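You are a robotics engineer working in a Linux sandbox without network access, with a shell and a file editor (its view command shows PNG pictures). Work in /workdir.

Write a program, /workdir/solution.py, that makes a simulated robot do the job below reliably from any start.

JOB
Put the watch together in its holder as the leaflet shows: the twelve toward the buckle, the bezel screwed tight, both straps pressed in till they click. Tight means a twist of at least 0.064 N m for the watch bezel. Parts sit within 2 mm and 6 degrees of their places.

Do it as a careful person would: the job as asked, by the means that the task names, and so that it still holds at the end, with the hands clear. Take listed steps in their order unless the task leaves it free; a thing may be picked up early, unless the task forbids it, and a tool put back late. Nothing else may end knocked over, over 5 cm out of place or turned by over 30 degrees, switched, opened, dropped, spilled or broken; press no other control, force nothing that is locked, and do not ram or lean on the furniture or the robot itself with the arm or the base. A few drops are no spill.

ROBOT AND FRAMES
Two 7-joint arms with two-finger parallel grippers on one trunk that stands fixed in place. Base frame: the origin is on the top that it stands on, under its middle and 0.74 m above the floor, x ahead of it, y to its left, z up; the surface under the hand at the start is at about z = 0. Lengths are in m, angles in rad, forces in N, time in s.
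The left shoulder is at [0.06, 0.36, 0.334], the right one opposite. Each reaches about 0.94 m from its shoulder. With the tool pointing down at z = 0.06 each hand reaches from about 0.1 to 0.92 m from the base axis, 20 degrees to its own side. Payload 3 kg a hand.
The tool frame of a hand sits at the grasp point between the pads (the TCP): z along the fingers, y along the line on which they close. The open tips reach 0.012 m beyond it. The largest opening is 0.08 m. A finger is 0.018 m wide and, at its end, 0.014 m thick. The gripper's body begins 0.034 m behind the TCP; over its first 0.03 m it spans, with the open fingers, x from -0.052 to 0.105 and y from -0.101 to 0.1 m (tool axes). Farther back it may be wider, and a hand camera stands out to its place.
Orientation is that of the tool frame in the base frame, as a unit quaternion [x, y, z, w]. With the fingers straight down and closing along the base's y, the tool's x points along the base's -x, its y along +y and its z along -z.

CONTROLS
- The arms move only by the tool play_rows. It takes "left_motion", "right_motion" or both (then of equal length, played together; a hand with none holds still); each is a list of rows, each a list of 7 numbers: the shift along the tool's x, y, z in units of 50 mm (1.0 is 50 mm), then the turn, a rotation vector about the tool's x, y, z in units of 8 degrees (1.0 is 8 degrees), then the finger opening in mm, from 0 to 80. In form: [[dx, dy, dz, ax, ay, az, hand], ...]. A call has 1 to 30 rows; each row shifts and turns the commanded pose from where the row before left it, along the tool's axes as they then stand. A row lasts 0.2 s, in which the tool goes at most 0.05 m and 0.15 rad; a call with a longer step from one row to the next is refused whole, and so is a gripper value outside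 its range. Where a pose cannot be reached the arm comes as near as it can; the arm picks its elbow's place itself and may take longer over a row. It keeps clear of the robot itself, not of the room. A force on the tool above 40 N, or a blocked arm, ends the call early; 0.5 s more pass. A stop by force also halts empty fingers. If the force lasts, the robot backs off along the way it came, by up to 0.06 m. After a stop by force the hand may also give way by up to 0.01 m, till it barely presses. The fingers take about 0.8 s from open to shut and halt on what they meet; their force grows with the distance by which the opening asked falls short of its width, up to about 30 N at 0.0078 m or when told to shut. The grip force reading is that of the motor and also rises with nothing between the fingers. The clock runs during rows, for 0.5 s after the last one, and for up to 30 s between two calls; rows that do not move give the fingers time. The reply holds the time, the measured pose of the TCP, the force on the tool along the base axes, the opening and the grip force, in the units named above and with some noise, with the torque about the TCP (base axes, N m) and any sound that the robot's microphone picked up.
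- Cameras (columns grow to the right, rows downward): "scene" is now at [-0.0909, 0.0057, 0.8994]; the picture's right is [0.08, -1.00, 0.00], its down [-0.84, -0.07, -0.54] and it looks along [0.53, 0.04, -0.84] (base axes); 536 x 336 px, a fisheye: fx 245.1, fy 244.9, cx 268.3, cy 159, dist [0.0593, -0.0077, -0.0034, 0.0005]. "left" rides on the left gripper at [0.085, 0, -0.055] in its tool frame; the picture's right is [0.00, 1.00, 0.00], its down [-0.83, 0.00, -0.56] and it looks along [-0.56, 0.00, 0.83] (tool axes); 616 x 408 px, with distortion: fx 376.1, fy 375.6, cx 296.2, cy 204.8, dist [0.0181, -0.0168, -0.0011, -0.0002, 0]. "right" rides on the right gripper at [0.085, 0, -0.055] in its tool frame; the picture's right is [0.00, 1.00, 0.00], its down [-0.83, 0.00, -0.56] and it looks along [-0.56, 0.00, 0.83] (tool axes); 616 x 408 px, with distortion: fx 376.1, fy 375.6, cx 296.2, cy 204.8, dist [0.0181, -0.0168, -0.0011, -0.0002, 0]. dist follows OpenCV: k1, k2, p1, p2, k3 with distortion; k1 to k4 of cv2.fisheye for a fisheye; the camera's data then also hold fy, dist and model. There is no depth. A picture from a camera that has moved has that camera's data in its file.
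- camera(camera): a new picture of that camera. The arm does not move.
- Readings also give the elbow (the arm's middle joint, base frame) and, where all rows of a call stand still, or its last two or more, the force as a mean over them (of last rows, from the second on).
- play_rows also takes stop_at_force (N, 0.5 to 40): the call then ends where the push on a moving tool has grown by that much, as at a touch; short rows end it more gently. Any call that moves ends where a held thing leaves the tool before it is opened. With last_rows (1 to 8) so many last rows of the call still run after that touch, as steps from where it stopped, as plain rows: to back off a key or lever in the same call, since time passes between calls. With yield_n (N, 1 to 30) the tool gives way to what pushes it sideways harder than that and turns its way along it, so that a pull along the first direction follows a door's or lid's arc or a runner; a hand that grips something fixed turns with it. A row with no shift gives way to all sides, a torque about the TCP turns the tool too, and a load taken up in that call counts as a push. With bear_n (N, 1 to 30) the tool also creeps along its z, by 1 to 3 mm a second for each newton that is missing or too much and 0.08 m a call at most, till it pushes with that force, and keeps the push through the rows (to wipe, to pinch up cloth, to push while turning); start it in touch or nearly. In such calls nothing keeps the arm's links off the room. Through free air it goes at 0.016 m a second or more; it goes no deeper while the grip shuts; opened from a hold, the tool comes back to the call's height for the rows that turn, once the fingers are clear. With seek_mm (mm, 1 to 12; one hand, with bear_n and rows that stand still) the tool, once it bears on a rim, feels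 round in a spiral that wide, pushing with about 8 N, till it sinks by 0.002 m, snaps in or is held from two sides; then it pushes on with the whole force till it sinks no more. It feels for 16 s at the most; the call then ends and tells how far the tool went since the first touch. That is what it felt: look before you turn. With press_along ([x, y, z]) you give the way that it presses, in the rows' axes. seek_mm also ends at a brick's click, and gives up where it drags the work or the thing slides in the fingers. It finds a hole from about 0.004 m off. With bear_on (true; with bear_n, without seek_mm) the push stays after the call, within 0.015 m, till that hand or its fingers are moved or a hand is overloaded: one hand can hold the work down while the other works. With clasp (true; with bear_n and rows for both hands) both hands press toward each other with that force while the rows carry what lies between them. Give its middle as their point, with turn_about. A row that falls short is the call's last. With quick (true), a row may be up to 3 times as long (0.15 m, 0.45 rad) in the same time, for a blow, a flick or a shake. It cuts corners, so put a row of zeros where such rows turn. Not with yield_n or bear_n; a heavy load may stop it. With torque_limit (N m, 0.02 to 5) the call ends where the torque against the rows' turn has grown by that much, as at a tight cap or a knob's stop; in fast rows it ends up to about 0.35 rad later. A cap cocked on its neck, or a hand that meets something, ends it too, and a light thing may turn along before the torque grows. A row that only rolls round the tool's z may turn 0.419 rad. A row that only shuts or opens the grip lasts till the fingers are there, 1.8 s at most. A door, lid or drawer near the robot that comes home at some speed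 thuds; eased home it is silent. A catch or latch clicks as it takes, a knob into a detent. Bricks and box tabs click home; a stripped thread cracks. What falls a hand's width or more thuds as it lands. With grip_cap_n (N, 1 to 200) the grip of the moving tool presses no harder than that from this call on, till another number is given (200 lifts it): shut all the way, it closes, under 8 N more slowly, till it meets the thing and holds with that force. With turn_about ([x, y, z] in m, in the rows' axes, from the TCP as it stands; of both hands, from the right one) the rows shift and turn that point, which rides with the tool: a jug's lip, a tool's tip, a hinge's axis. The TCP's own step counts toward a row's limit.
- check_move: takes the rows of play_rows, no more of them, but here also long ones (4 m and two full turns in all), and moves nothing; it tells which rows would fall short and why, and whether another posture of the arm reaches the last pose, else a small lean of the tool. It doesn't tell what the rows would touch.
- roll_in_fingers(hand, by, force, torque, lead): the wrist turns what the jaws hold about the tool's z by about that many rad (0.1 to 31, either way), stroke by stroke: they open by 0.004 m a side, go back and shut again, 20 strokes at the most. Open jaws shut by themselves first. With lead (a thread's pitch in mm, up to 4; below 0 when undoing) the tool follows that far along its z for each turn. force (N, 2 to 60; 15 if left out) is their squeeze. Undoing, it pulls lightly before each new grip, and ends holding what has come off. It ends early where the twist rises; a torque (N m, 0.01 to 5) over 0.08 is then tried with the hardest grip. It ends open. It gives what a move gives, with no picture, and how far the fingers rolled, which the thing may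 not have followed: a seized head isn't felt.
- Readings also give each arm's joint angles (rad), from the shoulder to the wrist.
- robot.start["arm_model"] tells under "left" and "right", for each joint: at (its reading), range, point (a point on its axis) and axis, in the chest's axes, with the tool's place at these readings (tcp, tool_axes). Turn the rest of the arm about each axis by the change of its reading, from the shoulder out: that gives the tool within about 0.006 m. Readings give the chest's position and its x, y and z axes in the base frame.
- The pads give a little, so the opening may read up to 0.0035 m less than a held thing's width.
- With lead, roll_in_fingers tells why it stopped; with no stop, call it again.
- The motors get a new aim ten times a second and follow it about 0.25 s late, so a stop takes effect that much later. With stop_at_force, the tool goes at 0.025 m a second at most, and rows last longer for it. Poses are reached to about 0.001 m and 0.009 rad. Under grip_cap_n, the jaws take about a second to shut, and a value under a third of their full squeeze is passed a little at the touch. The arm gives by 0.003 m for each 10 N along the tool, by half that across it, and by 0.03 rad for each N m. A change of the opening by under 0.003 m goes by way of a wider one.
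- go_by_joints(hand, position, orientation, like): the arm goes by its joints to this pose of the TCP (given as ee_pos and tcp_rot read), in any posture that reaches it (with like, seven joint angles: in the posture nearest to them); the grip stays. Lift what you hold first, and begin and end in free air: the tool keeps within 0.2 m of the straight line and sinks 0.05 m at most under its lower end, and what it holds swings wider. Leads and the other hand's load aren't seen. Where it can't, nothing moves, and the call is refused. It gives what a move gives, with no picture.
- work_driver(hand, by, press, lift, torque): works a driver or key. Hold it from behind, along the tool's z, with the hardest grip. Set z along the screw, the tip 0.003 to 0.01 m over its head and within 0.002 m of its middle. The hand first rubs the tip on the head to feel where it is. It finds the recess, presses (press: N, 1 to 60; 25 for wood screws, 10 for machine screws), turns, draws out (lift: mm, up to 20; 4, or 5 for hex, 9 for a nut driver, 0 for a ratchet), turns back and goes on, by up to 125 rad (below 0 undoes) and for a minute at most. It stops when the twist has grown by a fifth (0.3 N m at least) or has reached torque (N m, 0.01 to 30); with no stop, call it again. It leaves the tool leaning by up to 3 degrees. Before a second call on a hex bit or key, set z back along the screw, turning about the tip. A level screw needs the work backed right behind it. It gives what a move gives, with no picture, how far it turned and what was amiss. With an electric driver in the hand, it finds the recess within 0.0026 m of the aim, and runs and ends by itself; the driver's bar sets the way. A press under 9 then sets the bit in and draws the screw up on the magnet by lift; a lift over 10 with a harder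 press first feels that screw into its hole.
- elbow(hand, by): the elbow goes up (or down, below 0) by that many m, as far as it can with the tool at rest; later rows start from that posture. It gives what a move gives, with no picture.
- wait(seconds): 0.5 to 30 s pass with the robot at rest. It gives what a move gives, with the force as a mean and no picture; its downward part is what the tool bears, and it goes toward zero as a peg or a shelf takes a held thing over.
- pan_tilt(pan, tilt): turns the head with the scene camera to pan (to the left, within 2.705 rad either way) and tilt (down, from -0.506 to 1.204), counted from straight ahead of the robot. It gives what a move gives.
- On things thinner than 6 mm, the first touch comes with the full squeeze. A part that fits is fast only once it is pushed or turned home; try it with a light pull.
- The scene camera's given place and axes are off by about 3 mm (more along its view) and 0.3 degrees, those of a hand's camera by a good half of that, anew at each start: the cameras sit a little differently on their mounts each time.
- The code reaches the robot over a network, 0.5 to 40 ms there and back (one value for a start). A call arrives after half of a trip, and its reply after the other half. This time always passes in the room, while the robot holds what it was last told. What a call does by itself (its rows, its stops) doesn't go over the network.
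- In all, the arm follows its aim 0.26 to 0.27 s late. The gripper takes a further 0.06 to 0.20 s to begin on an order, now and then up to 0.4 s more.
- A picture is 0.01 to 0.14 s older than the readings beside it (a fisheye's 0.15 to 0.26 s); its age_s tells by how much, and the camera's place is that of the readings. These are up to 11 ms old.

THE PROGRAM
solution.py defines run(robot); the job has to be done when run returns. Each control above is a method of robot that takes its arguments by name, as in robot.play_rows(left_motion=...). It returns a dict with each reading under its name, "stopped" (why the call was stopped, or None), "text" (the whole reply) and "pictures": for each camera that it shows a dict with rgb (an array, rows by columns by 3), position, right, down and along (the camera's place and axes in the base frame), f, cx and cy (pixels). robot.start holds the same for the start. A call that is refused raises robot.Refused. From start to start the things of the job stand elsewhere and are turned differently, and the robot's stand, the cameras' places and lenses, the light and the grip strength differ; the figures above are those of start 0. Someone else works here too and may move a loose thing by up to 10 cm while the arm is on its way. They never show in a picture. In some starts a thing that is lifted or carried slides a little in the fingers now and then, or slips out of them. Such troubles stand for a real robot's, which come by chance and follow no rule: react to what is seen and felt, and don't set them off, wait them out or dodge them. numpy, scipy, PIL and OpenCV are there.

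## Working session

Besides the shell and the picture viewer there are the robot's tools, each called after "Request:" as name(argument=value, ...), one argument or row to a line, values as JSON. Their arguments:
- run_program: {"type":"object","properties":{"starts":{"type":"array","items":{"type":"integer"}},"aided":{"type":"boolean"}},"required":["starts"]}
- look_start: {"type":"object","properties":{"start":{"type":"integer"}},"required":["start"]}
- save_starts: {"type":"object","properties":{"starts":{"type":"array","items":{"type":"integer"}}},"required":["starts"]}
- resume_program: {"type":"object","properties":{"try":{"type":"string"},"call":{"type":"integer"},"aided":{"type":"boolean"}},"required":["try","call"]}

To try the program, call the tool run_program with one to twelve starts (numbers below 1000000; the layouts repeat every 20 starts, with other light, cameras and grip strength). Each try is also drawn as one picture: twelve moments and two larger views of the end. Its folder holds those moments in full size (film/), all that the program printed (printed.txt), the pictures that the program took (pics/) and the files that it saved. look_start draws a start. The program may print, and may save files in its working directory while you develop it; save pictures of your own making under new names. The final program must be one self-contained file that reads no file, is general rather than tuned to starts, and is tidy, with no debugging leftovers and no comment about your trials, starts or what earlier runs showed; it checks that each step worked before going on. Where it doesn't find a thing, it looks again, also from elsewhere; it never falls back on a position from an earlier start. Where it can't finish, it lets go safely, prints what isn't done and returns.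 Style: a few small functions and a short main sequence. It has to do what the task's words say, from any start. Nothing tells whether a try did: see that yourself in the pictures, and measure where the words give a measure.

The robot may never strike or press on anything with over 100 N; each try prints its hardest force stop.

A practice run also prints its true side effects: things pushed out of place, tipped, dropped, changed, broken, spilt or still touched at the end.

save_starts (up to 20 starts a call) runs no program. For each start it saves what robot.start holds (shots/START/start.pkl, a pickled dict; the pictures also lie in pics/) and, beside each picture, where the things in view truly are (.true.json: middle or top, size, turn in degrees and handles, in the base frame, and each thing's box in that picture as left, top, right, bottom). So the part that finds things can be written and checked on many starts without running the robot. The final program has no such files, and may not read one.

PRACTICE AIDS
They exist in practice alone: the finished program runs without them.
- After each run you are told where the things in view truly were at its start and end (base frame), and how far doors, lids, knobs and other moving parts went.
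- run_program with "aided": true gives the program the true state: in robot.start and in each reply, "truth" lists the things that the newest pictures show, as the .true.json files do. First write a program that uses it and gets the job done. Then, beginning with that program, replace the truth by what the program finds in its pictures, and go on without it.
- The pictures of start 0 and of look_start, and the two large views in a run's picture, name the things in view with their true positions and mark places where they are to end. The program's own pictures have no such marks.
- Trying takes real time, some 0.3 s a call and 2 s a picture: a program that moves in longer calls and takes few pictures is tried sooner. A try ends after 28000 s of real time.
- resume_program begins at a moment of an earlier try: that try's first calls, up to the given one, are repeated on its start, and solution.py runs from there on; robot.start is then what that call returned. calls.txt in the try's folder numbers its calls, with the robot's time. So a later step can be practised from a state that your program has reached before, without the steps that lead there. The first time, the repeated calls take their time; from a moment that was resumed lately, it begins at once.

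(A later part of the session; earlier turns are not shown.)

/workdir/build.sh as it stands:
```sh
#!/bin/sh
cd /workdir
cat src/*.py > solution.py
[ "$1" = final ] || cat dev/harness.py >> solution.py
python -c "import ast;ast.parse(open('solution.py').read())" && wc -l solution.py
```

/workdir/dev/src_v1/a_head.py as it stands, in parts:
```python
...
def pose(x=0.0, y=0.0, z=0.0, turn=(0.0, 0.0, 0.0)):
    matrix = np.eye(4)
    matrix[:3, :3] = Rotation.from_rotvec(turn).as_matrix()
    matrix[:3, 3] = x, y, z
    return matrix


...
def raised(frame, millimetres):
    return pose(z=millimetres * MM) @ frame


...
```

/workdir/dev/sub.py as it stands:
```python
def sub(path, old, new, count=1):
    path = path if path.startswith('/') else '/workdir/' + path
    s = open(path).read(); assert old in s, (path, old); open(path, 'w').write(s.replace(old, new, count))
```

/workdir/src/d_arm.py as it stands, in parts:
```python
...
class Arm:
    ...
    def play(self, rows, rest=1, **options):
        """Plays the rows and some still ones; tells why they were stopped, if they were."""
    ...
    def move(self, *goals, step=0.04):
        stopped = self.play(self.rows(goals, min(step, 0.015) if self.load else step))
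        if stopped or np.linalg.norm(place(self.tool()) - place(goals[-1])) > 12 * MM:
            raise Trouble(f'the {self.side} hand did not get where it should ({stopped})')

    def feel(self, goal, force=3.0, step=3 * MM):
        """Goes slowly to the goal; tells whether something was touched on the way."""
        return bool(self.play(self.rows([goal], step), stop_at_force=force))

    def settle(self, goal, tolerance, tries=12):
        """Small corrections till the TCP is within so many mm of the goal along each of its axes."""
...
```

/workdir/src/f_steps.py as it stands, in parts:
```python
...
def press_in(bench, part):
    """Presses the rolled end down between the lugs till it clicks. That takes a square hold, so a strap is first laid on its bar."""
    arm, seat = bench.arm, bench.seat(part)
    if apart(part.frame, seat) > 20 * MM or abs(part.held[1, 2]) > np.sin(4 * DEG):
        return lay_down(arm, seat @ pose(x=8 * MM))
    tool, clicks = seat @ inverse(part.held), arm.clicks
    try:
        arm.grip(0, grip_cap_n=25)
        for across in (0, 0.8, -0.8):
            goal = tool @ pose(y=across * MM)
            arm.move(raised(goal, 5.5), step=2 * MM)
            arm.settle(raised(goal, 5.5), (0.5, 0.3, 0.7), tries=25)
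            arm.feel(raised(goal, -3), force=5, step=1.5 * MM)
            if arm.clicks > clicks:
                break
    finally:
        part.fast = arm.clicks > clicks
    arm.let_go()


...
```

```bash
cd /workdir; cut -c1-230 runs/033_start25/log.txt | tail -80; cat runs/033_start25/printed.txt; ls runs | tail -20
```

```text
[ 50  458s] < is_clicked False
[ 58  463s]   fit BUCKLE_STRAP [137.5  15.7  30.7   0.2   0.7 -91.4] q=0.80 moved [-0.  -0.1 -1.2] [ 0.1  0.5  0.1] q0=0.72
[ 58  463s] > pick_up buckle strap
[ 61  465s]   fit BUCKLE_STRAP [137.4  15.8  30.7   0.2   0.7 -91.3] q=0.81 moved [-0.1  0.   0. ] [ 0.  -0.   0.1] q0=0.81
[ 62  468s]     feel right 1 calls, err [-0.  -2.8 -1.2] at [139.9  -8.3  41.8   0.1   0.7  88.8] 
[ 65  471s]     settle right 3 calls, err [ 0.7  0.2 -0.2] at [136.8  -9.   40.8   0.1   0.7  88.8] 
[ 66  473s]     grip 0 0.0202 10.0 [-0.8, -0.5, -1.0] [-0.02, -0.01, 0.0] right [ 0.9  0.3  0.3  2.8 -0.6  0.1  0.2]
[ 67  474s]         truth buckle strap [137. -29.  43. -91.   0.]
[ 67  474s]     feel right 1 calls, err [-0.  -0.8  0.2] at [137.6  -8.9  50.5   0.1   0.7  88.8] 
[ 67  474s] > press_in buckle strap
[ 68  476s]     grip 0 0.0198 21.4 [-0.3, -0.5, 0.4] [0.0, -0.01, 0.01] right [ 0.8  0.2  0.4  2.8 -0.5  0.2  0.2]
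[ 69  477s]         truth buckle strap [139. -21.  39. -91.   1.]
[ 69  477s]     settle right 0 calls, err [-0.  -0.2  0. ] at [139.6  -0.5  46.5   0.1   0.2  89.2] 
[ 70  478s]     play_rows stopped in row 4 (right hand): TOUCH HEARD None [139.6  -0.3  45.2] [-0.6, 0.0, 0.7] [0.04, 0.02, -0.02] 0.0198 [ 0.8  0.3  0.4  2.8 -0.6  0.2  0.2]
[ 70  478s]     feel right 1 calls, err [-0.2 -0.2 -7.2] at [139.6  -0.3  45.2   0.2   0.2  89.2] True
[ 71  482s]     play_rows stopped in row 3 (right hand): it sank and bears again, or is held from two sides HEARD snap [ 137.5    0.9   40.9] [0.5, 0.2, 0.8] [0.03, -0.01, -0.01] 0.0198 [ 0.8  0.3  0.4  2.8 -0.6  0.2  0.2]
[ 71  482s]         truth buckle strap [137. -20.  34. -91.   0.]
[ 71  482s] stopped in row 3 (right hand): it sank and bears again, or is held from two sides; the commanded pose is now the measured one [-1.4 -0.1  0.1]
[ 72  484s]     grip 32 0.0318 0.1 [0.6, 0.5, -0.1] [0.04, 0.0, 0.02] right [ 0.8  0.3  0.4  2.8 -0.6  0.2  0.2]
[ 73  485s] > is_clicked buckle strap
[ 79  489s]   fit CASE [137.9  50.   41.2   0.    0.  -90.4] q=0.77 moved [-0.3  0.8  0.3] [ 0.   0.   0.5] q0=0.71
[ 79  489s]   fit BUCKLE_STRAP [137.7  24.3  31.    0.2   0.4 -90.8] q=0.80 moved [-0.  -0.6 -0.1] [ 0.2  0.4 -0.4] q0=0.65
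[ 79  489s] < is_clicked True
[ 84  492s]   fit LONG_STRAP [ 267.   107.6   20.5    0.4    0.1   89.9] q=0.98 moved [-0.6  0.1 -1.1] [-1.2 -3.3  0.4] q0=0.45
[ 84  492s] > pick_up long strap
[ 87  494s]   fit LONG_STRAP [ 267.3  107.5   20.5    0.4    0.1   89.9] q=0.97 moved [ 0.3 -0.1 -0. ] [-0.  0. -0.] q0=0.95
[ 88  498s]     feel right 1 calls, err [ 1.9  1.3 -1.5] at [264.6 129.7  32.    0.   -5.   90.1] 
[ 89  499s]     settle right 1 calls, err [ 0.5 -0.1  0. ] at [266.1 131.1  30.6  -0.   -5.   89.9] 
[ 90  501s]     grip 0 0.0206 11.1 [-0.2, 0.1, -0.1] [0.0, 0.01, 0.05] right [ 0.8  0.6  0.3  2.2 -0.7  0.4  0.1]
[ 91  503s]         truth long watch strap [266. 162.  34. -90.   0.]
[ 91  503s]     feel right 1 calls, err [-0.6  0.6 -0.2] at [265.6 131.8  40.7  -0.   -5.   89.9] 
[ 91  503s] > press_in long strap
[ 91  503s] > lay_down
[ 92  504s]         truth long watch strap [267. 161.  69. -90.   0.]
[ 93  506s]         truth long watch strap [138. 136.  70. -90.   1.]
[ 95  508s]         truth long watch strap [138. 136.  68. -90.   1.]
[ 95  508s]     settle right 2 calls, err [ 0.5 -0.   0.4] at [137.6 106.1  75.6  -0.5  -5.   89.9] 
[ 96  513s]         truth long watch strap [138. 136.  34. -90.   1.]
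[ 96  513s]     feel right 1 calls, err [ 0.4  0.5  0.2] at [137.  106.2  40.9  -0.5  -5.   89.9] 
[ 97  514s]     grip 32 0.0324 0.2 [-0.9, 0.3, -0.4] [-0.04, -0.03, -0.01] right [ 1.   0.4  0.4  2.4 -0.7  0.4  0.4]
[ 98  515s] > is_clicked long strap
[104  519s]   fit CASE [138.1  50.   41.    0.    0.  -90.4] q=0.77 moved [ 0.1 -0.  -0.2] [ 0.  0.  0.] q0=0.77
[104  519s]   fit LONG_STRAP [137.4  73.7  30.1   1.9  -1.7  88.7] q=0.74 moved [-0.8 -1.3 -0.9] [ 1.9 -1.6 -1. ] q0=0.61
[104  519s] < is_clicked False
[109  522s]   fit LONG_STRAP [ 137.7   82.8   30.6    0.2    0.1   89.6] q=0.98 moved [-0.   0.2 -0.4] [ 0.2 -0.  -0.1] q0=0.97
[109  522s] > pick_up long strap
[112  524s]   fit LONG_STRAP [ 137.9   83.    30.6    0.2    0.1   89.6] q=0.96 moved [ 0.2  0.2  0. ] [-0.  0. -0.] q0=0.95
[113  527s]     feel right 1 calls, err [-1.9  0.9  0.7] at [ 137.   108.7   40.     0.     0.2   89.7] 
[117  531s]     settle right 4 calls, err [ 0.3 -0.1 -0. ] at [137.9 106.5  40.7  -0.1   0.1  89.2] 
[118  533s]     grip 0 0.0203 11.3 [0.0, -0.5, 0.3] [0.02, 0.02, -0.02] right [ 0.9  0.5  0.4  2.4 -0.6  0.3  0.2]
[119  534s]         truth long watch strap [139. 136.  43. -90.   0.]
[119  534s]     feel right 1 calls, err [ 0.5 -0.4  0.4] at [ 138.3  106.1   50.2    0.     0.2   89.2] 
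[119  534s] > press_in long strap
[120  535s]     grip 0 0.0201 21.7 [0.5, -0.5, -0.3] [0.01, -0.01, -0.01] right [ 0.9  0.4  0.5  2.4 -0.5  0.4  0.2]
[121  537s]         truth long watch strap [136. 129.  40. -90.   0.]
[122  538s]     settle right 1 calls, err [ 0.4 -0.1 -0.1] at [ 136.5   98.4   46.5    0.     0.2   89.8] 
[123  539s]     play_rows stopped in row 4 (right hand): TOUCH HEARD None [ 136.4   99.    44.9] [-0.7, 0.5, 2.1] [-0.01, -0.03, -0.03] 0.0201 [ 0.9  0.4  0.4  2.5 -0.5  0.3  0.2]
[123  539s]         truth long watch strap [136. 129.  37. -90.   1.]
[123  539s]     feel right 1 calls, err [-0.2 -0.  -7. ] at [136.4  99.   44.9  -0.1   0.2  89.5] True
[124  544s]     play_rows stopped in row 3 (right hand): it sank and bears again, or is held from two sides HEARD snap [ 138.8   99.2   40.8] [-0.4, 0.1, 1.7] [0.01, 0.02, 0.04] 0.0201 [ 0.9  0.4  0.4  2.5 -0.6  0.3  0.3]
[124  544s]         truth watch glass [138.  51.  40. -91.   0.]
[124  544s]         truth watch bezel [138.  51.  40. -91.   0.]
[124  544s]         truth long watch strap [139. 129.  33. -90.   0.]
[124  544s]         truth open watch case [136.  51.  35. -91.   0.]
[124  544s] stopped in row 3 (right hand): it sank and bears again, or is held from two sides; the commanded pose is now the measured one [-0.4 -0.4  0.1]
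[125  546s]     grip 32 0.0321 0.0 [0.4, -0.7, 0.7] [-0.01, 0.0, -0.02] right [ 0.9  0.4  0.4  2.5 -0.6  0.3  0.3]
[126  547s] > is_clicked long strap
[132  551s]   fit CASE [138.1  50.2  40.9   0.    0.  -90.6] q=0.77 moved [ 0.1  0.3 -0.1] [ 0.   0.  -0.2] q0=0.76
[132  551s]   fit LONG_STRAP [138.1  73.8  30.6   0.8  -0.5  89.3] q=0.78 moved [-0.3 -1.5 -0.3] [ 0.8 -0.5 -0.2] q0=0.70
[132  551s] < is_clicked True
last seen
   watch movement: [138.  51.  34. -90.   0.]
   dial rim: [138.  51.  38. -90.   0.]
   watch glass: [138.  51.  40. -90.   0.]
   watch bezel: [138.  51.  40. -90.   0.]
   long watch strap: [138. 129.  33. -90.   0.]
   open watch case: [136.  51.  35. -90.   0.]
   watch board: [188.  50.  18. -90.   0.]
   buckle strap: [137. -19.  34. -91.   0.]
   cloth basket: [ 323. -450.   40.  -90.    0.]
calls 134 robot s 559 real s 274
023_start28
024_start100
025_start108
025_start120
026_start29
026_start30
026_start31
026_start35
027_start33
027_start44
028_start33
029_start0
030_start21
030_start22
031_start21
031_start22
031_start23
031_start25
032_start25
033_start25
```

```bash
cd /workdir/dev; python - <<'E'
from sub import sub
sub('../src/f_steps.py', """        for across in (0, 0.8, -0.8):
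            goal = tool @ pose(y=across * MM)
            arm.move(raised(goal, 5.5), step=2 * MM)
            arm.settle(raised(goal, 5.5), (0.5, 0.3, 0.7), tries=25)
            arm.feel(raised(goal, -3), force=5, step=1.5 * MM)
            if arm.clicks > clicks:
                break
""", """        arm.move(raised(tool, 5.5), step=2 * MM)
        arm.settle(raised(tool, 5.5), (0.5, 0.3, 0.7), tries=25)
        arm.feel(raised(tool, -3), force=5, step=1.5 * MM)
        if arm.clicks == clicks:
            arm.play([], rest=3, bear_n=6, seek_mm=3)
""")
E
cd ..; ./build.sh
```

```text
936 solution.py
Traceback (most recent call last):
  File "<stdin>", line 2, in <module>
  File "/workdir/dev/sub.py", line 3, in sub
    s = open(path).read(); assert old in s, (path, old); open(path, 'w').write(s.replace(old, new, count))
        ~~~~^^^^^^
FileNotFoundError: [Errno 2] No such file or directory: '/workdir/../src/f_steps.py'
```

Request:
run_program(
  starts=[4,6,7,8],
  aided=true,
)

```text
start 4: the program ran to its end; ended at 569 s after 421 calls; force stops 0; side effects: none; picture: runs/034_start4/film.png
truly, at the start (base frame, m): watch movement middle [0.203, 0.15, 0.026], turned -115.0 degrees; watch bezel middle [0.143, -0.118, 0.027], turned -90.0 degrees; buckle strap middle [0.267, -0.063, 0.024], turned -90.0 degrees; long watch strap middle [0.267, 0.161, 0.023], turned -90.0 degrees; watch leaflet middle [0.436, 0.111, 0.133], turned -83.0 degrees; watch board middle [0.188, 0.05, 0.018], turned -90.0 degrees
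truly, at the end (base frame, m): watch movement middle [0.138, 0.049, 0.034], turned -92.0 degrees; dial rim middle [0.139, 0.049, 0.038], turned -91.0 degrees; watch glass middle [0.138, 0.05, 0.04], turned -91.0 degrees; watch bezel middle [0.138, 0.05, 0.04], turned -90.0 degrees; buckle strap middle [0.139, -0.02, 0.034], turned -90.0 degrees; long watch strap middle [0.139, 0.128, 0.033], turned -91.0 degrees
bezel: the fingers did not close on it
bezel: the right hand did not get where it should (None)
bezel: the right hand did not get where it should (None)
bezel: the right hand did not get where it should (None)
The watch is together.
calls 421 robot s 569 real s 937

start 6: the program ran to its end; ended at 471 s after 351 calls; force stops 0; side effects: none; picture: runs/034_start6/film.png
truly, at the start (base frame, m): watch movement middle [0.253, 0.15, 0.026], turned -115.0 degrees; watch bezel middle [0.193, -0.118, 0.027], turned -90.0 degrees; buckle strap middle [0.317, -0.063, 0.024], turned -90.0 degrees; long watch strap middle [0.317, 0.161, 0.023], turned -90.0 degrees; watch leaflet middle [0.524, 0.062, 0.133], turned -89.0 degrees
truly, at the end (base frame, m): watch movement middle [0.188, 0.05, 0.034], turned -92.0 degrees; dial rim middle [0.188, 0.05, 0.038], turned -91.0 degrees; watch glass middle [0.188, 0.05, 0.04], turned -90.0 degrees; watch bezel middle [0.188, 0.05, 0.04], turned -91.0 degrees; buckle strap middle [0.188, -0.02, 0.034], turned -90.0 degrees; long watch strap middle [0.188, 0.128, 0.033], turned -90.0 degrees
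The watch is together.
calls 351 robot s 471 real s 770

start 7: the program ran to its end; ended at 475 s after 347 calls; force stops 0; side effects: none; picture: runs/034_start7/film.png
truly, at the start (base frame, m): watch movement middle [0.303, 0.1, 0.026], turned -115.0 degrees; watch bezel middle [0.243, -0.168, 0.027], turned -90.0 degrees; buckle strap middle [0.367, -0.113, 0.024], turned -90.0 degrees; long watch strap middle [0.367, 0.111, 0.023], turned -90.0 degrees; watch leaflet middle [0.553, 0.072, 0.133], turned -87.0 degrees; purple display cloth middle [0.487, -0.548, 0.034]; cloth basket middle [0.423, -0.5, 0.04], turned -90.0 degrees; watch board middle [0.288, 0.0, 0.018], turned -90.0 degrees; open watch case middle [0.236, 0.0, 0.035], turned -90.0 degrees
truly, at the end (base frame, m): watch movement middle [0.238, 0.0, 0.034], turned -91.0 degrees; dial rim middle [0.238, 0.0, 0.038], turned -91.0 degrees; watch glass middle [0.238, 0.0, 0.04], turned -91.0 degrees; watch bezel middle [0.238, 0.0, 0.04], turned -91.0 degrees; buckle strap middle [0.237, -0.07, 0.034], turned -91.0 degrees; long watch strap middle [0.239, 0.078, 0.033], turned -90.0 degrees
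The watch is together.
calls 347 robot s 475 real s 779

start 8: the program ran to its end; ended at 559 s after 424 calls; force stops 0; side effects: none; picture: runs/034_start8/film.png
truly, at the start (base frame, m): watch movement middle [0.303, 0.2, 0.026], turned -115.0 degrees; watch bezel middle [0.243, -0.068, 0.027], turned -90.0 degrees; buckle strap middle [0.367, -0.013, 0.024], turned -90.0 degrees; long watch strap middle [0.367, 0.211, 0.023], turned -90.0 degrees; watch leaflet middle [0.552, 0.184, 0.133], turned -89.0 degrees
truly, at the end (base frame, m): watch bezel middle [0.238, 0.1, 0.04], turned -90.0 degrees; buckle strap middle [0.238, 0.03, 0.034], turned -90.0 degrees; long watch strap middle [0.237, 0.178, 0.034], turned -89.0 degrees
bezel: it does not get tight
The watch is together.
calls 424 robot s 559 real s 950
```

```bash
cd /workdir/dev; python - <<'E'
from sub import sub
sub('src/f_steps.py', """        for across in (0, 0.8, -0.8):
            goal = tool @ pose(y=across * MM)
            arm.move(raised(goal, 5.5), step=2 * MM)
            arm.settle(raised(goal, 5.5), (0.5, 0.3, 0.7), tries=25)
            arm.feel(raised(goal, -3), force=5, step=1.5 * MM)
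            if arm.clicks > clicks:
                break
""", """        arm.move(raised(tool, 5.5), step=2 * MM)
        arm.settle(raised(tool, 5.5), (0.5, 0.3, 0.7), tries=25)
        arm.feel(raised(tool, -3), force=5, step=1.5 * MM)
        if arm.clicks == clicks:
            arm.play([], rest=3, bear_n=6, seek_mm=3)
""")
E
cd ..; ./build.sh; awk '/> pick_up bezel/{p=1} /pick_up buckle/{p=0} p' runs/034_start4/log.txt | cut -c1-200
```

```text
934 solution.py
[206  279s] > pick_up bezel
[209  281s]   fit BEZEL [ 142.8 -117.9   22.5    0.3    0.1  -90. ] q=0.94 moved [-0.2 -0.2 -0. ] [-0.  0.  0.] q0=0.94
[210  285s]     feel left 1 calls, err [ 0.1  1.   0.1] at [ 144.1 -117.6   37.7    0.4    0.1  -89.8] 
[213  288s]     settle left 3 calls, err [ 0.  -0.3  0.5] at [ 142.8 -117.7   37.3    0.5    0.   -89.8] 
[214  289s]     grip 0 0.0473 11.9 [0.1, 0.3, -0.1] [-0.01, -0.04, -0.03] left [ 1.2  0.4  0.2  2.4 -0.3  0.3  0. ]
[215  291s]         truth watch bezel [ 143. -117.   37.  -90.    0.]
[215  291s]     feel left 1 calls, err [ 0.9  0.   0.2] at [ 142.9 -117.3   46.9   -0.1   -0.1  -89.8] 
[215  291s] > screw_on bezel
[216  292s]         truth watch bezel [ 142. -118.   66.  -90.    0.]
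[217  295s]         truth watch bezel [140.  50.  66. -90.   0.]
[218  295s]   fit CASE [138.   50.4  41.2   0.    0.  -90.6] q=0.87 moved [-0.2  0.8  0. ] [ 0.   0.  -0.6] q0=0.80
[218  295s]   fit BEZEL IN HAND q=0.88 moved [-0.  -0.2  0.1] [-0.2 -0.1  0. ] q0=0.88
[219  297s]         truth watch bezel [139.  48.  54. -90.   0.]
[220  298s]         truth watch bezel [138.  50.  54. -90.   0.]
[220  298s]     settle left 1 calls, err [ 0.3  0.3 -0.8] at [138.4  49.4  64.6  -0.1  -0.1 -89.8] 
[221  299s]         truth watch bezel [137.  51.  47. -90.   0.]
[222  300s]         truth watch bezel [137.  49.  48. -90.   0.]
[223  301s]     settle left 2 calls, err [-0.   0.1  0. ] at [138.2  49.1  57.8  -0.6  -0.2 -89.9] 
[224  304s]         truth watch bezel [138.  49.  42. -90.   0.]
[225  305s]     grip 59 0.0588 0.1 [0.2, -0.1, 0.3] [0.04, 0.0, -0.01] left [ 1.1  0.1  0.1  2.9 -0.3  0.1 -0. ]
[225  305s] > tighten bezel
[228  310s] > come
[231  316s]     settle right 0 calls, err [-0.7  0.7 -0.1] at [ 137.3   49.1   66.3    0.1    0.1  160.1] 
[234  320s]     settle right 2 calls, err [ 0.4 -0.8  0.1] at [ 138.8   50.2   60.1    0.1    0.1  160.1] 
[239  324s]     settle right 4 calls, err [-0.3 -0.3  0.7] at [ 138.    49.9   51.5    0.1    0.1  160.1] 
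[240  326s]         truth watch movement [139.  50.  34. -92.   0.]
[240  326s]     grip 0 0.0468 10.9 [0.0, -0.2, 0.6] [0.01, 0.02, -0.01] right [ 1.2  0.3  0.1  2.6 -0.1  0.2 -1.3]
[241  331s]     play_rows stopped in row 21 (right hand): the arm was blocked (arm near the robot's body) HEARD None [ 138.2   50.3   51. ] [1.3, -0.2, 0.6] [0.0, -0.01, -0.01] 0.0468 [ 1.6  0.3 -0.2 
[241  331s]         truth watch bezel [ 138.   50.   42.  145.    0.]
[242  332s]         truth dial rim [139.  50.  38. -92.   0.]
[242  332s]         truth watch bezel [ 138.   50.   42.  135.    0.]
[243  333s]     grip 61 0.0611 0.0 [0.4, 0.3, -0.3] [0.03, -0.03, -0.01] right [ 1.6  0.3 -0.1  2.6  0.2  0.2  0.8]
[247  341s]     settle right 3 calls, err [ 0.2 -0.2 -0.8] at [138.4  49.7  53.    0.1  -0.1 159.7] 
[248  343s]     grip 0 0.047 11.3 [0.0, 0.2, -0.1] [-0.04, -0.04, 0.01] right [ 1.   0.3  0.3  2.6 -0.4  0.2 -1.1]
[249  348s]         truth watch bezel [138.  50.  41.  -5.   0.]
[250  349s]     grip 61 0.0607 0.0 [0.6, -0.3, 0.6] [0.03, -0.04, -0.02] right [ 1.5  0.3 -0.1  2.6  0.1  0.2  0.9]
[251  354s]     settle right 0 calls, err [-0.4  0.1  0.6] at [137.8  49.6  51.6  -0.2  -0.3 160. ] 
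[252  356s]     grip 0 0.0468 11.7 [-0.5, 0.2, -0.5] [0.02, 0.02, 0.02] right [ 1.   0.3  0.3  2.6 -0.4  0.2 -1.1]
[253  361s]         truth watch bezel [ 138.   50.   41. -146.    0.]
[254  362s]     grip 61 0.0606 0.1 [0.6, -0.5, 0.2] [-0.03, -0.02, 0.01] right [ 1.5  0.3 -0.1  2.6  0.1  0.2  1. ]
[256  368s]     settle right 1 calls, err [ 0.3 -0.2 -0.3] at [ 138.5   49.6   52.5    0.     0.   160.2] 
[257  370s]     grip 0 0.0466 12.4 [0.0, 0.3, -0.8] [-0.02, -0.03, 0.03] right [ 0.9  0.3  0.4  2.6 -0.5  0.3 -1.1]
[258  374s]         truth watch bezel [ 138.   50.   41.   76.    0.]
[259  376s]     grip 61 0.0618 0.0 [0.0, 0.9, 0.1] [0.03, 0.02, -0.02] right [ 1.4  0.3 -0.   2.6  0.   0.2  1. ]
[270  390s]     settle right 10 calls, err [-0.4  0.1  0.4] at [137.7  49.6  51.8  -0.    0.  160. ] 
[271  392s]     grip 0 0.0467 11.2 [-0.5, 0.3, 0.4] [-0.02, -0.03, 0.0] right [ 0.8  0.3  0.4  2.6 -0.5  0.3 -1. ]
[272  397s]         truth watch bezel [138.  50.  40. -61.   0.]
[273  398s]     grip 61 0.0606 0.0 [-0.4, -0.2, 0.0] [0.04, 0.02, -0.01] right [ 1.4  0.3  0.   2.6 -0.   0.2  1. ]
[277  406s]     settle right 3 calls, err [ 0.3  0.2  0.4] at [138.4  49.2  51.8  -0.    0.  160. ] 
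[278  408s]     grip 0 0.0468 11.1 [2.8, -0.2, 0.1] [-0.02, -0.05, -0.04] right [ 0.8  0.3  0.5  2.6 -0.6  0.3 -1. ]
[279  410s]     play_rows stopped in row 6 (right hand): the torque grew by the amount asked HEARD None [ 138.4   49.    51. ] [-0.2, -0.8, 0.4] [0.0, 0.01, -0.04] 0.0461 [ 0.9  0.3  0.4  2.6 -0.5  0.
[279  410s]         truth watch bezel [138.  49.  40. -90.   0.]
[280  412s]     play_rows  HEARD None [ 138.7   48.1   52.1] [-0.5, -0.2, 0.6] [0.01, -0.01, 0.15] 0.0468 [ 1.   0.3  0.3  2.6 -0.4  0.2 -0.3]
[280  412s]         truth watch bezel [138.  50.  40. -92.   0.]
[281  413s]     grip 61 0.0609 0.0 [0.8, -0.5, 0.4] [0.0, 0.0, 0.03] right [ 1.   0.3  0.3  2.6 -0.4  0.2 -0.3]
[282  414s] > looks_seated bezel
[288  418s]   fit CASE [138.2  49.5  40.9   0.    0.  -90.8] q=0.88 moved [ 0.  -0.1 -0.3] [ 0.   0.  -0.8] q0=0.86
[288  418s]   fit BEZEL [138.3  49.4  35.8   0.    0.  -90.8] q=0.86 moved [ 0.1 -0.  -0.1] [ 0.  0. -0.] q0=0.85
[288  418s] < looks_seated True
[293  422s]   fit BUCKLE_STRAP [266.9 -18.1  21.1  -0.4  -1.  -90. ] q=0.95 moved [-0.4 -0.3  1.2] [ 0.6 -1.9 -0.1] q0=0.91
```

```bash
cd /workdir; awk '/> pick_up bezel/{p=1} /pick_up buckle/{p=0} p' runs/034_start8/log.txt | cut -c1-200
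```

```text
[137  183s] > pick_up bezel
[140  185s]   fit BEZEL [243.2 -67.7  22.6   0.1  -0.  -90.1] q=0.99 moved [ 0.2  0.4  0. ] [-0.  0.  0.] q0=0.99
[141  188s]     feel right 1 calls, err [ 0.2 -0.1 -0.5] at [243.1 -68.3  38.4  -0.   -0.2  89.8] 
[141  188s]     settle right 0 calls, err [ 0.2 -0.1 -0.5] at [243.1 -68.3  38.4  -0.   -0.2  89.8] 
[142  190s]     grip 0 0.047 11.3 [-0.1, 0.1, 0.3] [-0.03, 0.03, 0.04] right [ 1.   0.2 -0.   2.9  0.   0.1 -0.6]
[143  192s]         truth watch bezel [243. -68.  36. -90.   0.]
[143  192s]     feel right 1 calls, err [-0.2  0.1  0.5] at [243.  -68.1  47.9  -0.   -0.2  89.8] 
[143  192s] > screw_on bezel
[144  193s]         truth watch bezel [244. -68.  64. -90.   0.]
[145  196s]         truth watch bezel [238.  99.  65. -90.   0.]
[146  196s]   fit CASE [237.8  99.7  41.    0.    0.  -89.9] q=0.88 moved [-0.1 -0.1  0. ] [ 0.   0.   0.3] q0=0.88
[146  196s]   fit BEZEL IN HAND q=0.95 moved [ 1.   0.1 -0.6] [-0.2  1.3  0. ] q0=0.94
[147  197s]         truth watch bezel [238. 100.  53. -90.   0.]
[147  197s]     settle right 0 calls, err [-0.2 -0.2  0.6] at [238.1  99.9  64.3  -0.2   0.1  89.8] 
[148  199s]         truth watch bezel [238. 100.  47. -90.   0.]
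[148  199s]     settle right 0 calls, err [-0.1 -0.2  0.1] at [238.1  99.8  58.8  -0.2   0.1  89.8] 
[149  201s]         truth watch bezel [238. 100.  42. -90.   0.]
[150  203s]     grip 59 0.0591 0.0 [-0.3, 0.8, -0.5] [0.01, -0.01, 0.01] right [ 1.1  0.4  0.1  2.4 -0.1  0.4 -0.3]
[150  203s] > tighten bezel
[154  208s]     settle right 1 calls, err [ 0.3  0.3 -1. ] at [238.1  99.5  67.    0.1  -0.  159.9] 
[155  210s]     settle right 0 calls, err [ 0.4  0.1  0.3] at [238.2  99.6  59.7   0.1  -0.  159.9] 
[157  211s]     settle right 1 calls, err [ 0.1 -0.2  0.5] at [238.1 100.   51.5  -0.4  -0.1 160.3] 
[158  213s]     grip 0 0.047 10.7 [0.0, -0.2, -0.2] [-0.03, -0.03, 0.03] right [ 0.9  0.4  0.3  2.4 -0.3  0.4 -1.4]
[159  218s]         truth watch bezel [ 238.  100.   42.  129.    0.]
[160  219s]     grip 61 0.061 0.0 [0.2, 0.6, 0.0] [-0.01, 0.03, 0.01] right [ 1.4  0.4 -0.2  2.4  0.2  0.3  0.7]
[173  236s]     settle right 12 calls, err [ 0.7  0.4 -0.4] at [238.4  99.3  52.4  -0.1   0.4 160.1] 
[174  238s]     grip 0 0.0466 10.4 [0.4, 0.0, 0.1] [0.0, 0.0, 0.02] right [ 0.8  0.4  0.3  2.4 -0.4  0.4 -1.3]
[175  242s]         truth watch bezel [238. 100.  41. -12.   0.]
[176  243s]     grip 61 0.0614 0.1 [-0.7, 0.2, -0.6] [0.03, 0.01, 0.05] right [ 1.3  0.4 -0.1  2.4  0.1  0.3  0.8]
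[177  248s]     settle right 0 calls, err [ 0.3 -0.4 -0.2] at [238.3 100.1  52.2  -0.2  -0.2 160. ] 
[178  250s]     grip 0 0.0466 10.5 [-0.3, 0.0, 0.3] [-0.03, -0.03, -0.03] right [ 0.8  0.4  0.3  2.4 -0.4  0.4 -1.3]
[179  255s]         truth watch bezel [ 238.  100.   41. -150.    0.]
[180  256s]     grip 61 0.0615 0.0 [-0.4, 0.3, -0.3] [0.0, 0.04, 0.0] right [ 1.3  0.4 -0.1  2.4  0.1  0.3  0.8]
[181  261s]     settle right 0 calls, err [ 0.1 -0.1  0. ] at [238.   99.9  52.   -0.3   0.2 159.9] 
[182  263s]     grip 0 0.0469 10.6 [-0.3, 0.2, -0.6] [-0.03, 0.02, 0.01] right [ 0.8  0.4  0.4  2.4 -0.4  0.4 -1.3]
[183  268s]         truth watch bezel [ 238.  100.   41.   72.    0.]
[184  269s]     grip 61 0.0607 0.1 [0.2, -0.9, -0.1] [-0.03, -0.03, -0.01] right [ 1.3  0.4 -0.1  2.4  0.1  0.3  0.8]
[191  280s]     settle right 6 calls, err [-0.4  0.  -0.2] at [ 237.5  100.    52.2    0.1    0.1  160.1] 
[192  282s]     grip 0 0.0467 11.5 [0.2, 0.1, 0.3] [0.02, -0.02, -0.02] right [ 0.7  0.4  0.4  2.4 -0.5  0.4 -1.3]
[193  287s]         truth watch bezel [238. 100.  40. -68.   0.]
[194  288s]     grip 61 0.0612 0.1 [-0.2, -0.1, -0.3] [0.0, 0.0, 0.02] right [ 1.3  0.4 -0.   2.4  0.   0.3  0.8]
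[197  294s]     settle right 2 calls, err [-0.2  0.  -0.7] at [237.7  99.9  52.7   0.1  -0.2 160.1] 
[198  296s]     grip 0 0.047 10.6 [-0.2, -0.1, 0.9] [0.01, 0.03, 0.0] right [ 0.7  0.5  0.4  2.4 -0.5  0.4 -1.2]
[199  298s]     play_rows stopped in row 4 (right hand): the torque grew by the amount asked HEARD None [ 238.1  100.6   52.3] [0.5, 0.5, 0.3] [-0.03, 0.03, 0.02] 0.047 [ 0.8  0.4  0.4  2.4 -0.4  0.4 
[199  298s]         truth watch bezel [238. 101.  40. -89.   0.]
[200  300s]     play_rows  HEARD None [ 238.2  100.7   52.2] [-0.3, 0.5, -0.8] [0.01, -0.01, 0.01] 0.0466 [ 0.8  0.4  0.3  2.4 -0.4  0.4 -0.7]
[200  300s]         truth watch glass [238. 101.  40. -92.   0.]
[200  300s]         truth watch bezel [238. 101.  40. -91.   0.]
[201  301s]     grip 61 0.0605 0.0 [0.3, 1.0, 0.3] [0.0, -0.04, -0.01] right [ 0.8  0.4  0.3  2.4 -0.4  0.4 -0.7]
[209  309s]     settle right 7 calls, err [ 0.2 -0.3 -0.2] at [238.2 100.1  52.2  -0.2   0.2 159.9] 
[210  311s]     grip 0 0.0469 11.5 [0.5, -0.2, -0.1] [0.0, 0.02, -0.02] right [ 0.7  0.5  0.5  2.4 -0.5  0.4 -1.2]
[211  312s]     play_rows stopped in row 2 (right hand): the torque grew by the amount asked HEARD None [ 238.1   99.9   51.3] [-2.6, -0.7, -0.1] [0.04, 0.11, -0.06] 0.0469 [ 0.7  0.5  0.4  2.4 -0.5  
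[211  312s]         truth watch glass [238.  99.  40. -90.   0.]
[211  312s]         truth watch bezel [238. 100.  40. -86.   0.]
[212  314s]     play_rows  HEARD None [ 238.7   99.7   51.9] [-1.6, -0.2, 0.0] [-0.01, 0.0, 0.06] 0.0467 [ 0.7  0.4  0.4  2.4 -0.5  0.4 -1. ]
[212  314s]         truth watch glass [238.  99.  41. -92.   1.]
[212  314s]         truth watch bezel [238. 100.  41. -89.   1.]
[213  314s]     grip 61 0.061 0.0 [0.7, 0.5, -0.8] [0.01, -0.01, -0.03] right [ 0.7  0.5  0.4  2.4 -0.5  0.4 -1. ]
[216  318s]     settle right 2 calls, err [-0.2 -0.2  0.5] at [237.8 100.1  51.5  -0.1  -0.1 159.7] 
[217  319s]     grip 0 0.0469 10.0 [-0.5, -0.5, -0.8] [0.01, 0.01, 0.01] right [ 0.7  0.5  0.5  2.4 -0.5  0.4 -1.2]
[218  321s]     play_rows stopped in row 3 (right hand): the torque grew by the amount asked HEARD None [ 237.9   99.7   50.4] [-0.5, 0.2, 0.0] [0.02, -0.01, 0.03] 0.0466 [ 0.7  0.5  0.4  2.4 -0.5  0.
[219  322s]     play_rows  HEARD None [ 237.8   99.9   50.3] [-0.5, 0.0, -0.6] [0.02, 0.0, 0.12] 0.0472 [ 0.8  0.4  0.4  2.4 -0.4  0.4 -0.8]
[219  322s]         truth watch bezel [238. 100.  40. -91.   0.]
[220  323s]     grip 61 0.0612 0.0 [-0.2, 0.6, -1.1] [-0.01, 0.01, -0.02] right [ 0.8  0.4  0.4  2.4 -0.4  0.4 -0.8]
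[221  325s]     settle right 0 calls, err [ 0.   0.1  0. ] at [237.9  99.8  52.    0.1  -0.4 159.9] 
[222  327s]     grip 0 0.0468 11.7 [0.0, -0.3, 0.4] [0.04, 0.02, -0.01] right [ 0.7  0.5  0.5  2.4 -0.5  0.4 -1.2]
[223  328s]     play_rows stopped in row 2 (right hand): the torque grew by the amount asked HEARD None [ 238.1   99.7   51.8] [0.0, 0.5, 0.2] [-0.01, -0.01, -0.01] 0.0469 [ 0.7  0.5  0.5  2.4 -0.5  0
[223  328s]         truth watch glass [238. 100.  41. -90.   1.]
[223  328s]         truth watch bezel [238. 100.  40. -86.   1.]
[224  329s]     play_rows  HEARD None [ 238.    99.7   51.5] [1.1, -1.4, 0.2] [0.02, -0.03, 0.04] 0.0466 [ 0.7  0.5  0.4  2.4 -0.5  0.4 -1. ]
[224  329s]         truth watch glass [238. 100.  40. -92.   0.]
[224  329s]         truth watch bezel [238. 100.  40. -88.   0.]
[225  330s]     grip 61 0.0612 0.1 [-0.4, -0.3, -0.3] [-0.03, 0.01, -0.02] right [ 0.7  0.5  0.4  2.4 -0.5  0.4 -1. ]
[226  332s]     settle right 0 calls, err [ 0.4 -0.1 -0.6] at [ 238.3   99.8   52.6    0.     0.1  159.9] 
[227  333s]     grip 0 0.0469 10.2 [-0.5, -0.3, -0.3] [-0.01, -0.03, 0.01] right [ 0.7  0.5  0.5  2.4 -0.5  0.4 -1.2]
[228  334s]     play_rows stopped in row 3 (right hand): the torque grew by the amount asked HEARD None [ 238.3   99.8   52.4] [1.1, -0.8, 0.9] [0.0, -0.03, 0.0] 0.0467 [ 0.7  0.5  0.5  2.4 -0.5  0.4 
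[228  334s]         truth watch glass [238. 100.  41. -90.   1.]
[229  336s]     play_rows  HEARD None [ 237.8   99.8   52.3] [-0.2, 0.7, 0.8] [0.03, -0.02, 0.05] 0.0468 [ 0.7  0.4  0.4  2.4 -0.5  0.4 -1. ]
[229  336s]         truth watch glass [238.  99.  41. -92.   0.]
[229  336s]         truth watch bezel [238. 100.  40. -90.   0.]
[230  337s]     grip 61 0.0616 0.1 [-0.5, -0.6, 0.0] [0.01, -0.01, 0.0] right [ 0.7  0.4  0.4  2.4 -0.5  0.4 -1. ]
[231  338s] > tighten bezel
[233  340s]     settle right 0 calls, err [ 0.6 -0.3 -0.5] at [238.6  99.9  66.5  -0.    0.  159.9] 
[234  341s]     settle right 0 calls, err [-0.1  0.5  0.3] at [237.6  99.4  59.7  -0.    0.  159.9] 
[236  343s]     settle right 1 calls, err [ 0.   0.2 -0.4] at [237.9  99.7  52.4  -0.    0.  159.9] 
[237  345s]     grip 0 0.0475 10.2 [-0.1, -0.8, -0.3] [0.02, 0.01, 0.01] right [ 0.6  0.5  0.5  2.4 -0.5  0.4 -1.2]
[238  346s]     play_rows stopped in row 2 (right hand): the torque grew by the amount asked HEARD None [ 237.6   99.8   52.3] [0.1, 0.2, 0.9] [0.02, -0.01, -0.08] 0.0475 [ 0.7  0.5  0.5  2.4 -0.5  0.
[238  346s]         truth watch glass [238.  99.  40. -90.   0.]
[238  346s]         truth watch bezel [238. 100.  40. -87.   0.]
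[239  347s]     play_rows  HEARD None [ 237.9   99.6   52.2] [0.1, -0.2, 0.3] [0.0, 0.03, 0.04] 0.0465 [ 0.7  0.5  0.4  2.4 -0.5  0.4 -1. ]
[239  347s]         truth watch glass [238.  99.  40. -92.   0.]
[239  347s]         truth watch bezel [238. 100.  40. -90.   0.]
[240  348s]     grip 61 0.0616 0.1 [-0.4, -0.8, 0.1] [0.01, 0.0, 0.03] right [ 0.7  0.5  0.4  2.4 -0.5  0.4 -1. ]
[241  350s]     settle right 0 calls, err [ 0.4  0.1 -0.1] at [238.2  99.6  52.1  -0.    0.  160. ] 
[242  352s]     grip 0 0.0471 10.9 [-1.0, 0.4, -0.7] [0.0, 0.04, 0.0] right [ 0.6  0.5  0.5  2.4 -0.6  0.4 -1.2]
[243  353s]     play_rows stopped in row 2 (right hand): the torque grew by the amount asked HEARD None [ 237.9   99.7   51.9] [-0.2, 0.3, 0.3] [-0.01, 0.05, -0.05] 0.047 [ 0.7  0.5  0.5  2.4 -0.5  0.
[243  353s]         truth watch glass [238.  99.  40. -90.   0.]
[243  353s]         truth watch bezel [238. 100.  40. -87.   0.]
[244  354s]     play_rows  HEARD None [ 238.1   99.2   51.9] [0.9, 1.8, -0.1] [0.03, -0.03, 0.04] 0.0466 [ 0.7  0.5  0.4  2.4 -0.5  0.4 -1. ]
[244  354s]         truth watch glass [238.  99.  40. -92.   0.]
[244  354s]         truth watch bezel [238.  99.  40. -90.   0.]
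[245  355s]     grip 61 0.0617 0.1 [0.6, 1.4, 0.0] [0.01, 0.02, -0.01] right [ 0.7  0.5  0.4  2.4 -0.5  0.4 -1. ]
[246  356s]     settle right 0 calls, err [-0.3  0.2 -0.5] at [237.6  99.8  52.5   0.2  -0.  160.1] 
[247  358s]     grip 0 0.047 10.9 [0.5, -0.3, 0.3] [-0.01, -0.04, -0.01] right [ 0.6  0.5  0.5  2.4 -0.6  0.4 -1.2]
[248  359s]     play_rows stopped in row 2 (right hand): the torque grew by the amount asked HEARD None [ 237.7   99.8   52. ] [0.0, -0.2, -0.6] [-0.02, 0.01, -0.08] 0.0469 [ 0.7  0.5  0.5  2.4 -0.5  
[248  359s]         truth watch glass [238.  99.  41. -90.   0.]
[248  359s]         truth watch bezel [238. 100.  40. -85.   0.]
[249  361s]     play_rows  HEARD None [ 238.3  100.    52.4] [-0.1, 0.5, -0.3] [0.02, -0.01, 0.09] 0.0463 [ 0.7  0.5  0.4  2.4 -0.5  0.4 -1. ]
[249  361s]         truth watch glass [238. 100.  41. -92.   0.]
[249  361s]         truth watch bezel [238. 100.  40. -90.   0.]
[250  362s]     grip 61 0.0617 0.0 [-0.7, -0.2, -0.4] [-0.02, 0.02, 0.02] right [ 0.7  0.5  0.4  2.4 -0.5  0.4 -1. ]
[251  363s]     settle right 0 calls, err [-0.3 -0.2 -0.4] at [237.7 100.1  52.4   0.2  -0.  160.2] 
[252  365s]     grip 0 0.0472 10.5 [-0.2, 0.1, 0.4] [0.02, -0.02, 0.01] right [ 0.6  0.5  0.5  2.4 -0.6  0.4 -1.2]
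[253  366s]     play_rows stopped in row 2 (right hand): the torque grew by the amount asked HEARD None [ 238.   100.1   52.3] [-0.3, -0.2, 0.6] [0.01, -0.02, -0.04] 0.0472 [ 0.6  0.5  0.5  2.4 -0.6  
[253  366s]         truth watch glass [238. 100.  41. -90.   1.]
[253  366s]         truth watch bezel [238. 100.  40. -88.   1.]
[254  368s]     play_rows  HEARD None [ 237.5  100.5   52.3] [1.8, -0.8, -0.7] [0.0, -0.06, 0.05] 0.0464 [ 0.7  0.5  0.5  2.4 -0.5  0.4 -1. ]
[254  368s]         truth watch glass [238. 100.  41. -92.   0.]
[254  368s]         truth watch bezel [238. 100.  40. -90.   0.]
[255  368s]     grip 61 0.0606 0.0 [-0.7, 0.4, -0.4] [0.0, -0.02, 0.0] right [ 0.7  0.5  0.5  2.4 -0.5  0.4 -1. ]
[267  380s]     settle right 11 calls, err [ 0.3  0.4  0. ] at [ 238.1   99.4   52.     0.1    0.3  159.9] 
[268  382s]     grip 0 0.0471 11.7 [-0.1, 0.0, 0.5] [0.0, 0.02, 0.01] right [ 0.6  0.5  0.5  2.4 -0.6  0.4 -1.2]
[269  383s]     play_rows stopped in row 3 (right hand): the torque grew by the amount asked HEARD None [ 238.1   99.6   51.7] [-0.3, 0.0, -0.9] [-0.04, 0.01, -0.04] 0.0466 [ 0.6  0.5  0.5  2.4 -0.5  
[269  383s]         truth watch glass [238.  99.  41. -90.   0.]
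[269  383s]         truth watch bezel [238. 100.  40. -85.   0.]
[270  384s]     play_rows  HEARD None [ 238.3   99.1   51.6] [0.9, -0.4, 0.0] [-0.01, 0.0, 0.1] 0.0463 [ 0.7  0.5  0.5  2.4 -0.5  0.4 -1. ]
[270  384s]         truth watch glass [238.  99.  40. -92.   0.]
[270  384s]         truth watch bezel [238.  99.  40. -91.   0.]
[271  385s]     grip 61 0.0616 0.1 [0.4, 0.3, 0.1] [0.0, 0.03, -0.01] right [ 0.7  0.5  0.5  2.4 -0.5  0.4 -1. ]
[284  398s]     settle right 12 calls, err [-0.8  0.9  0.5] at [236.9  99.3  51.5  -0.2   0.2 160. ] 
[285  400s]     grip 0 0.0471 10.9 [0.0, 0.3, 0.8] [-0.01, 0.02, 0.03] right [ 0.6  0.5  0.5  2.4 -0.6  0.4 -1.2]
[286  401s]     play_rows stopped in row 2 (right hand): the torque grew by the amount asked HEARD None [ 237.1   99.8   51.6] [1.2, 0.9, 0.3] [0.01, -0.02, -0.05] 0.0471 [ 0.6  0.5  0.5  2.4 -0.6  0.
[286  401s]         truth watch glass [238.  99.  40. -90.   0.]
[286  401s]         truth watch bezel [238.  99.  40. -86.   0.]
[287  402s]     play_rows  HEARD None [ 237.    99.9   51.5] [0.1, 0.5, 0.1] [0.04, -0.01, 0.05] 0.0463 [ 0.7  0.5  0.5  2.4 -0.5  0.4 -1. ]
[287  402s]         truth watch glass [238.  99.  40. -92.   0.]
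[287  402s]         truth watch bezel [238.  99.  40. -89.   0.]
[288  403s]     grip 61 0.0614 0.1 [-0.4, -0.1, -0.2] [-0.02, -0.03, 0.0] right [ 0.7  0.5  0.5  2.4 -0.5  0.4 -1. ]
[290  405s]     settle right 1 calls, err [-0.4  0.1 -0.2] at [237.5  99.9  52.2  -0.2   0.2 159.8] 
[291  407s]     grip 0 0.047 10.3 [0.9, 0.7, 0.7] [0.01, -0.02, 0.02] right [ 0.6  0.5  0.5  2.4 -0.6  0.4 -1.2]
[292  409s]     play_rows stopped in row 3 (right hand): the torque grew by the amount asked HEARD None [ 237.4  100.2   51.1] [-0.8, -0.2, 0.0] [0.04, 0.01, 0.0] 0.0466 [ 0.7  0.5  0.5  2.4 -0.5  0.4
[293  410s]     play_rows  HEARD None [ 237.5  100.3   51.5] [-0.3, 0.8, 0.1] [0.03, 0.0, 0.11] 0.0467 [ 0.7  0.5  0.4  2.4 -0.5  0.4 -0.8]
[293  410s]         truth watch bezel [238. 100.  40. -91.   0.]
[294  411s]     grip 61 0.0612 0.1 [0.3, 0.1, -0.7] [0.02, 0.0, -0.02] right [ 0.7  0.5  0.4  2.4 -0.5  0.4 -0.8]
[295  413s]     settle right 0 calls, err [-0.4 -0.2  0.2] at [237.6 100.2  51.8  -0.    0.  159.9] 
[296  415s]     grip 0 0.047 10.7 [-0.6, -0.1, 0.0] [0.02, 0.06, 0.01] right [ 0.6  0.5  0.5  2.4 -0.6  0.4 -1.2]
[297  416s]     play_rows stopped in row 2 (right hand): the torque grew by the amount asked HEARD None [ 237.3  100.1   51.4] [-0.2, 1.4, -0.1] [-0.01, 0.01, -0.01] 0.0468 [ 0.6  0.5  0.5  2.4 -0.6  
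[297  416s]         truth watch glass [238. 100.  40. -90.   0.]
[297  416s]         truth watch bezel [238. 100.  40. -85.   0.]
[298  417s]     play_rows  HEARD None [ 237.9   99.4   52.1] [-0.2, -0.1, 0.4] [0.0, -0.04, 0.04] 0.0463 [ 0.6  0.5  0.5  2.4 -0.5  0.4 -1. ]
[298  417s]         truth watch glass [238. 100.  41. -92.   1.]
[298  417s]         truth watch bezel [238.  99.  40. -89.   1.]
[299  418s]     grip 61 0.0612 0.1 [0.4, -0.1, -0.3] [0.04, -0.01, -0.01] right [ 0.6  0.5  0.5  2.4 -0.5  0.4 -1. ]
[300  419s]     settle right 0 calls, err [-0.2 -0.1  0.3] at [237.7 100.   51.7  -0.    0.  159.9] 
[301  421s]     grip 0 0.0467 10.7 [0.5, 0.3, 1.0] [0.03, -0.01, -0.01] right [ 0.6  0.5  0.5  2.4 -0.6  0.4 -1.2]
[302  422s]     play_rows stopped in row 3 (right hand): the torque grew by the amount asked HEARD None [ 237.3  100.3   50.5] [0.7, -0.1, -0.6] [0.0, -0.01, 0.0] 0.0466 [ 0.7  0.5  0.5  2.4 -0.5  0.4
[302  422s]         truth watch glass [238. 100.  40. -90.   0.]
[303  424s]     play_rows  HEARD None [ 237.5  100.4   50.4] [0.2, 0.0, 0.0] [0.06, 0.01, 0.13] 0.0469 [ 0.7  0.5  0.4  2.4 -0.5  0.4 -0.8]
[303  424s]         truth watch glass [238. 100.  40. -92.   0.]
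[303  424s]         truth watch bezel [238. 100.  40. -91.   0.]
[304  425s]     grip 61 0.0609 0.0 [-0.3, 0.3, -0.6] [0.01, -0.03, 0.0] right [ 0.7  0.5  0.4  2.4 -0.5  0.4 -0.8]
[305  426s] > looks_seated bezel
[311  431s]   fit CASE [238.2  99.7  40.9   0.    0.  -90.8] q=0.90 moved [ 0.2 -0.1 -0.1] [ 0.   0.  -0.7] q0=0.89
[311  431s]   fit BEZEL [238.2  99.7  35.9   0.    0.  -90.8] q=0.90 moved [ 0.1 -0.  -0.1] [ 0.  0. -0.] q0=0.90
[311  431s] < looks_seated True
[316  435s]   fit BUCKLE_STRAP [367.2  31.9  20.9   0.1  -0.2 -90.1] q=0.96 moved [-0.6 -1.4 -1.8] [ 0.3 -0.4  0.1] q0=0.30
```

```bash
cd /workdir; sed -n 196,202p runs/034_start8/calls.txt | cut -c1-250; cat > solution.py <<'E'
import numpy as np
from scipy.spatial.transform import Rotation as R
def run(robot):
    def show(tag, r):
        M = R.from_quat(r['right_tcp_rot']).as_matrix()
        tr = {t['name']: t for t in r.get('truth') or []}
        print(tag, 'yaw %.1f' % np.degrees(np.arctan2(M[1, 0], M[0, 0])), r['right_ft_torque'], r['right_force'], r['right_opening'], r['stopped'], r.get('heard'),
              {k[-6:]: v['yaw'] for k, v in tr.items() if 'bezel' in k or 'glass' in k or 'case' in k or 'movement' in k or 'board' in k})
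    def step(d, w=0):
        r = robot.play_rows(right_motion=[[0, 0, 0, 0, 0, d / 8, w]] + [[0] * 6 + [w]] * 6); show(d, r); return r
    for i in range(18):
        r = step(2)
        if abs(r['right_ft_torque'][2]) > 0.2: break
    step(0, 61); step(0, 0); step(0, 0)
    for i in range(16): step(-2)
E
```

```text
196 293.5 s play_rows
197 294.5 s play_rows
198 296.4 s play_rows
199 298.1 s play_rows
200 299.6 s play_rows
201 300.8 s play_rows
202 302.5 s play_rows
```

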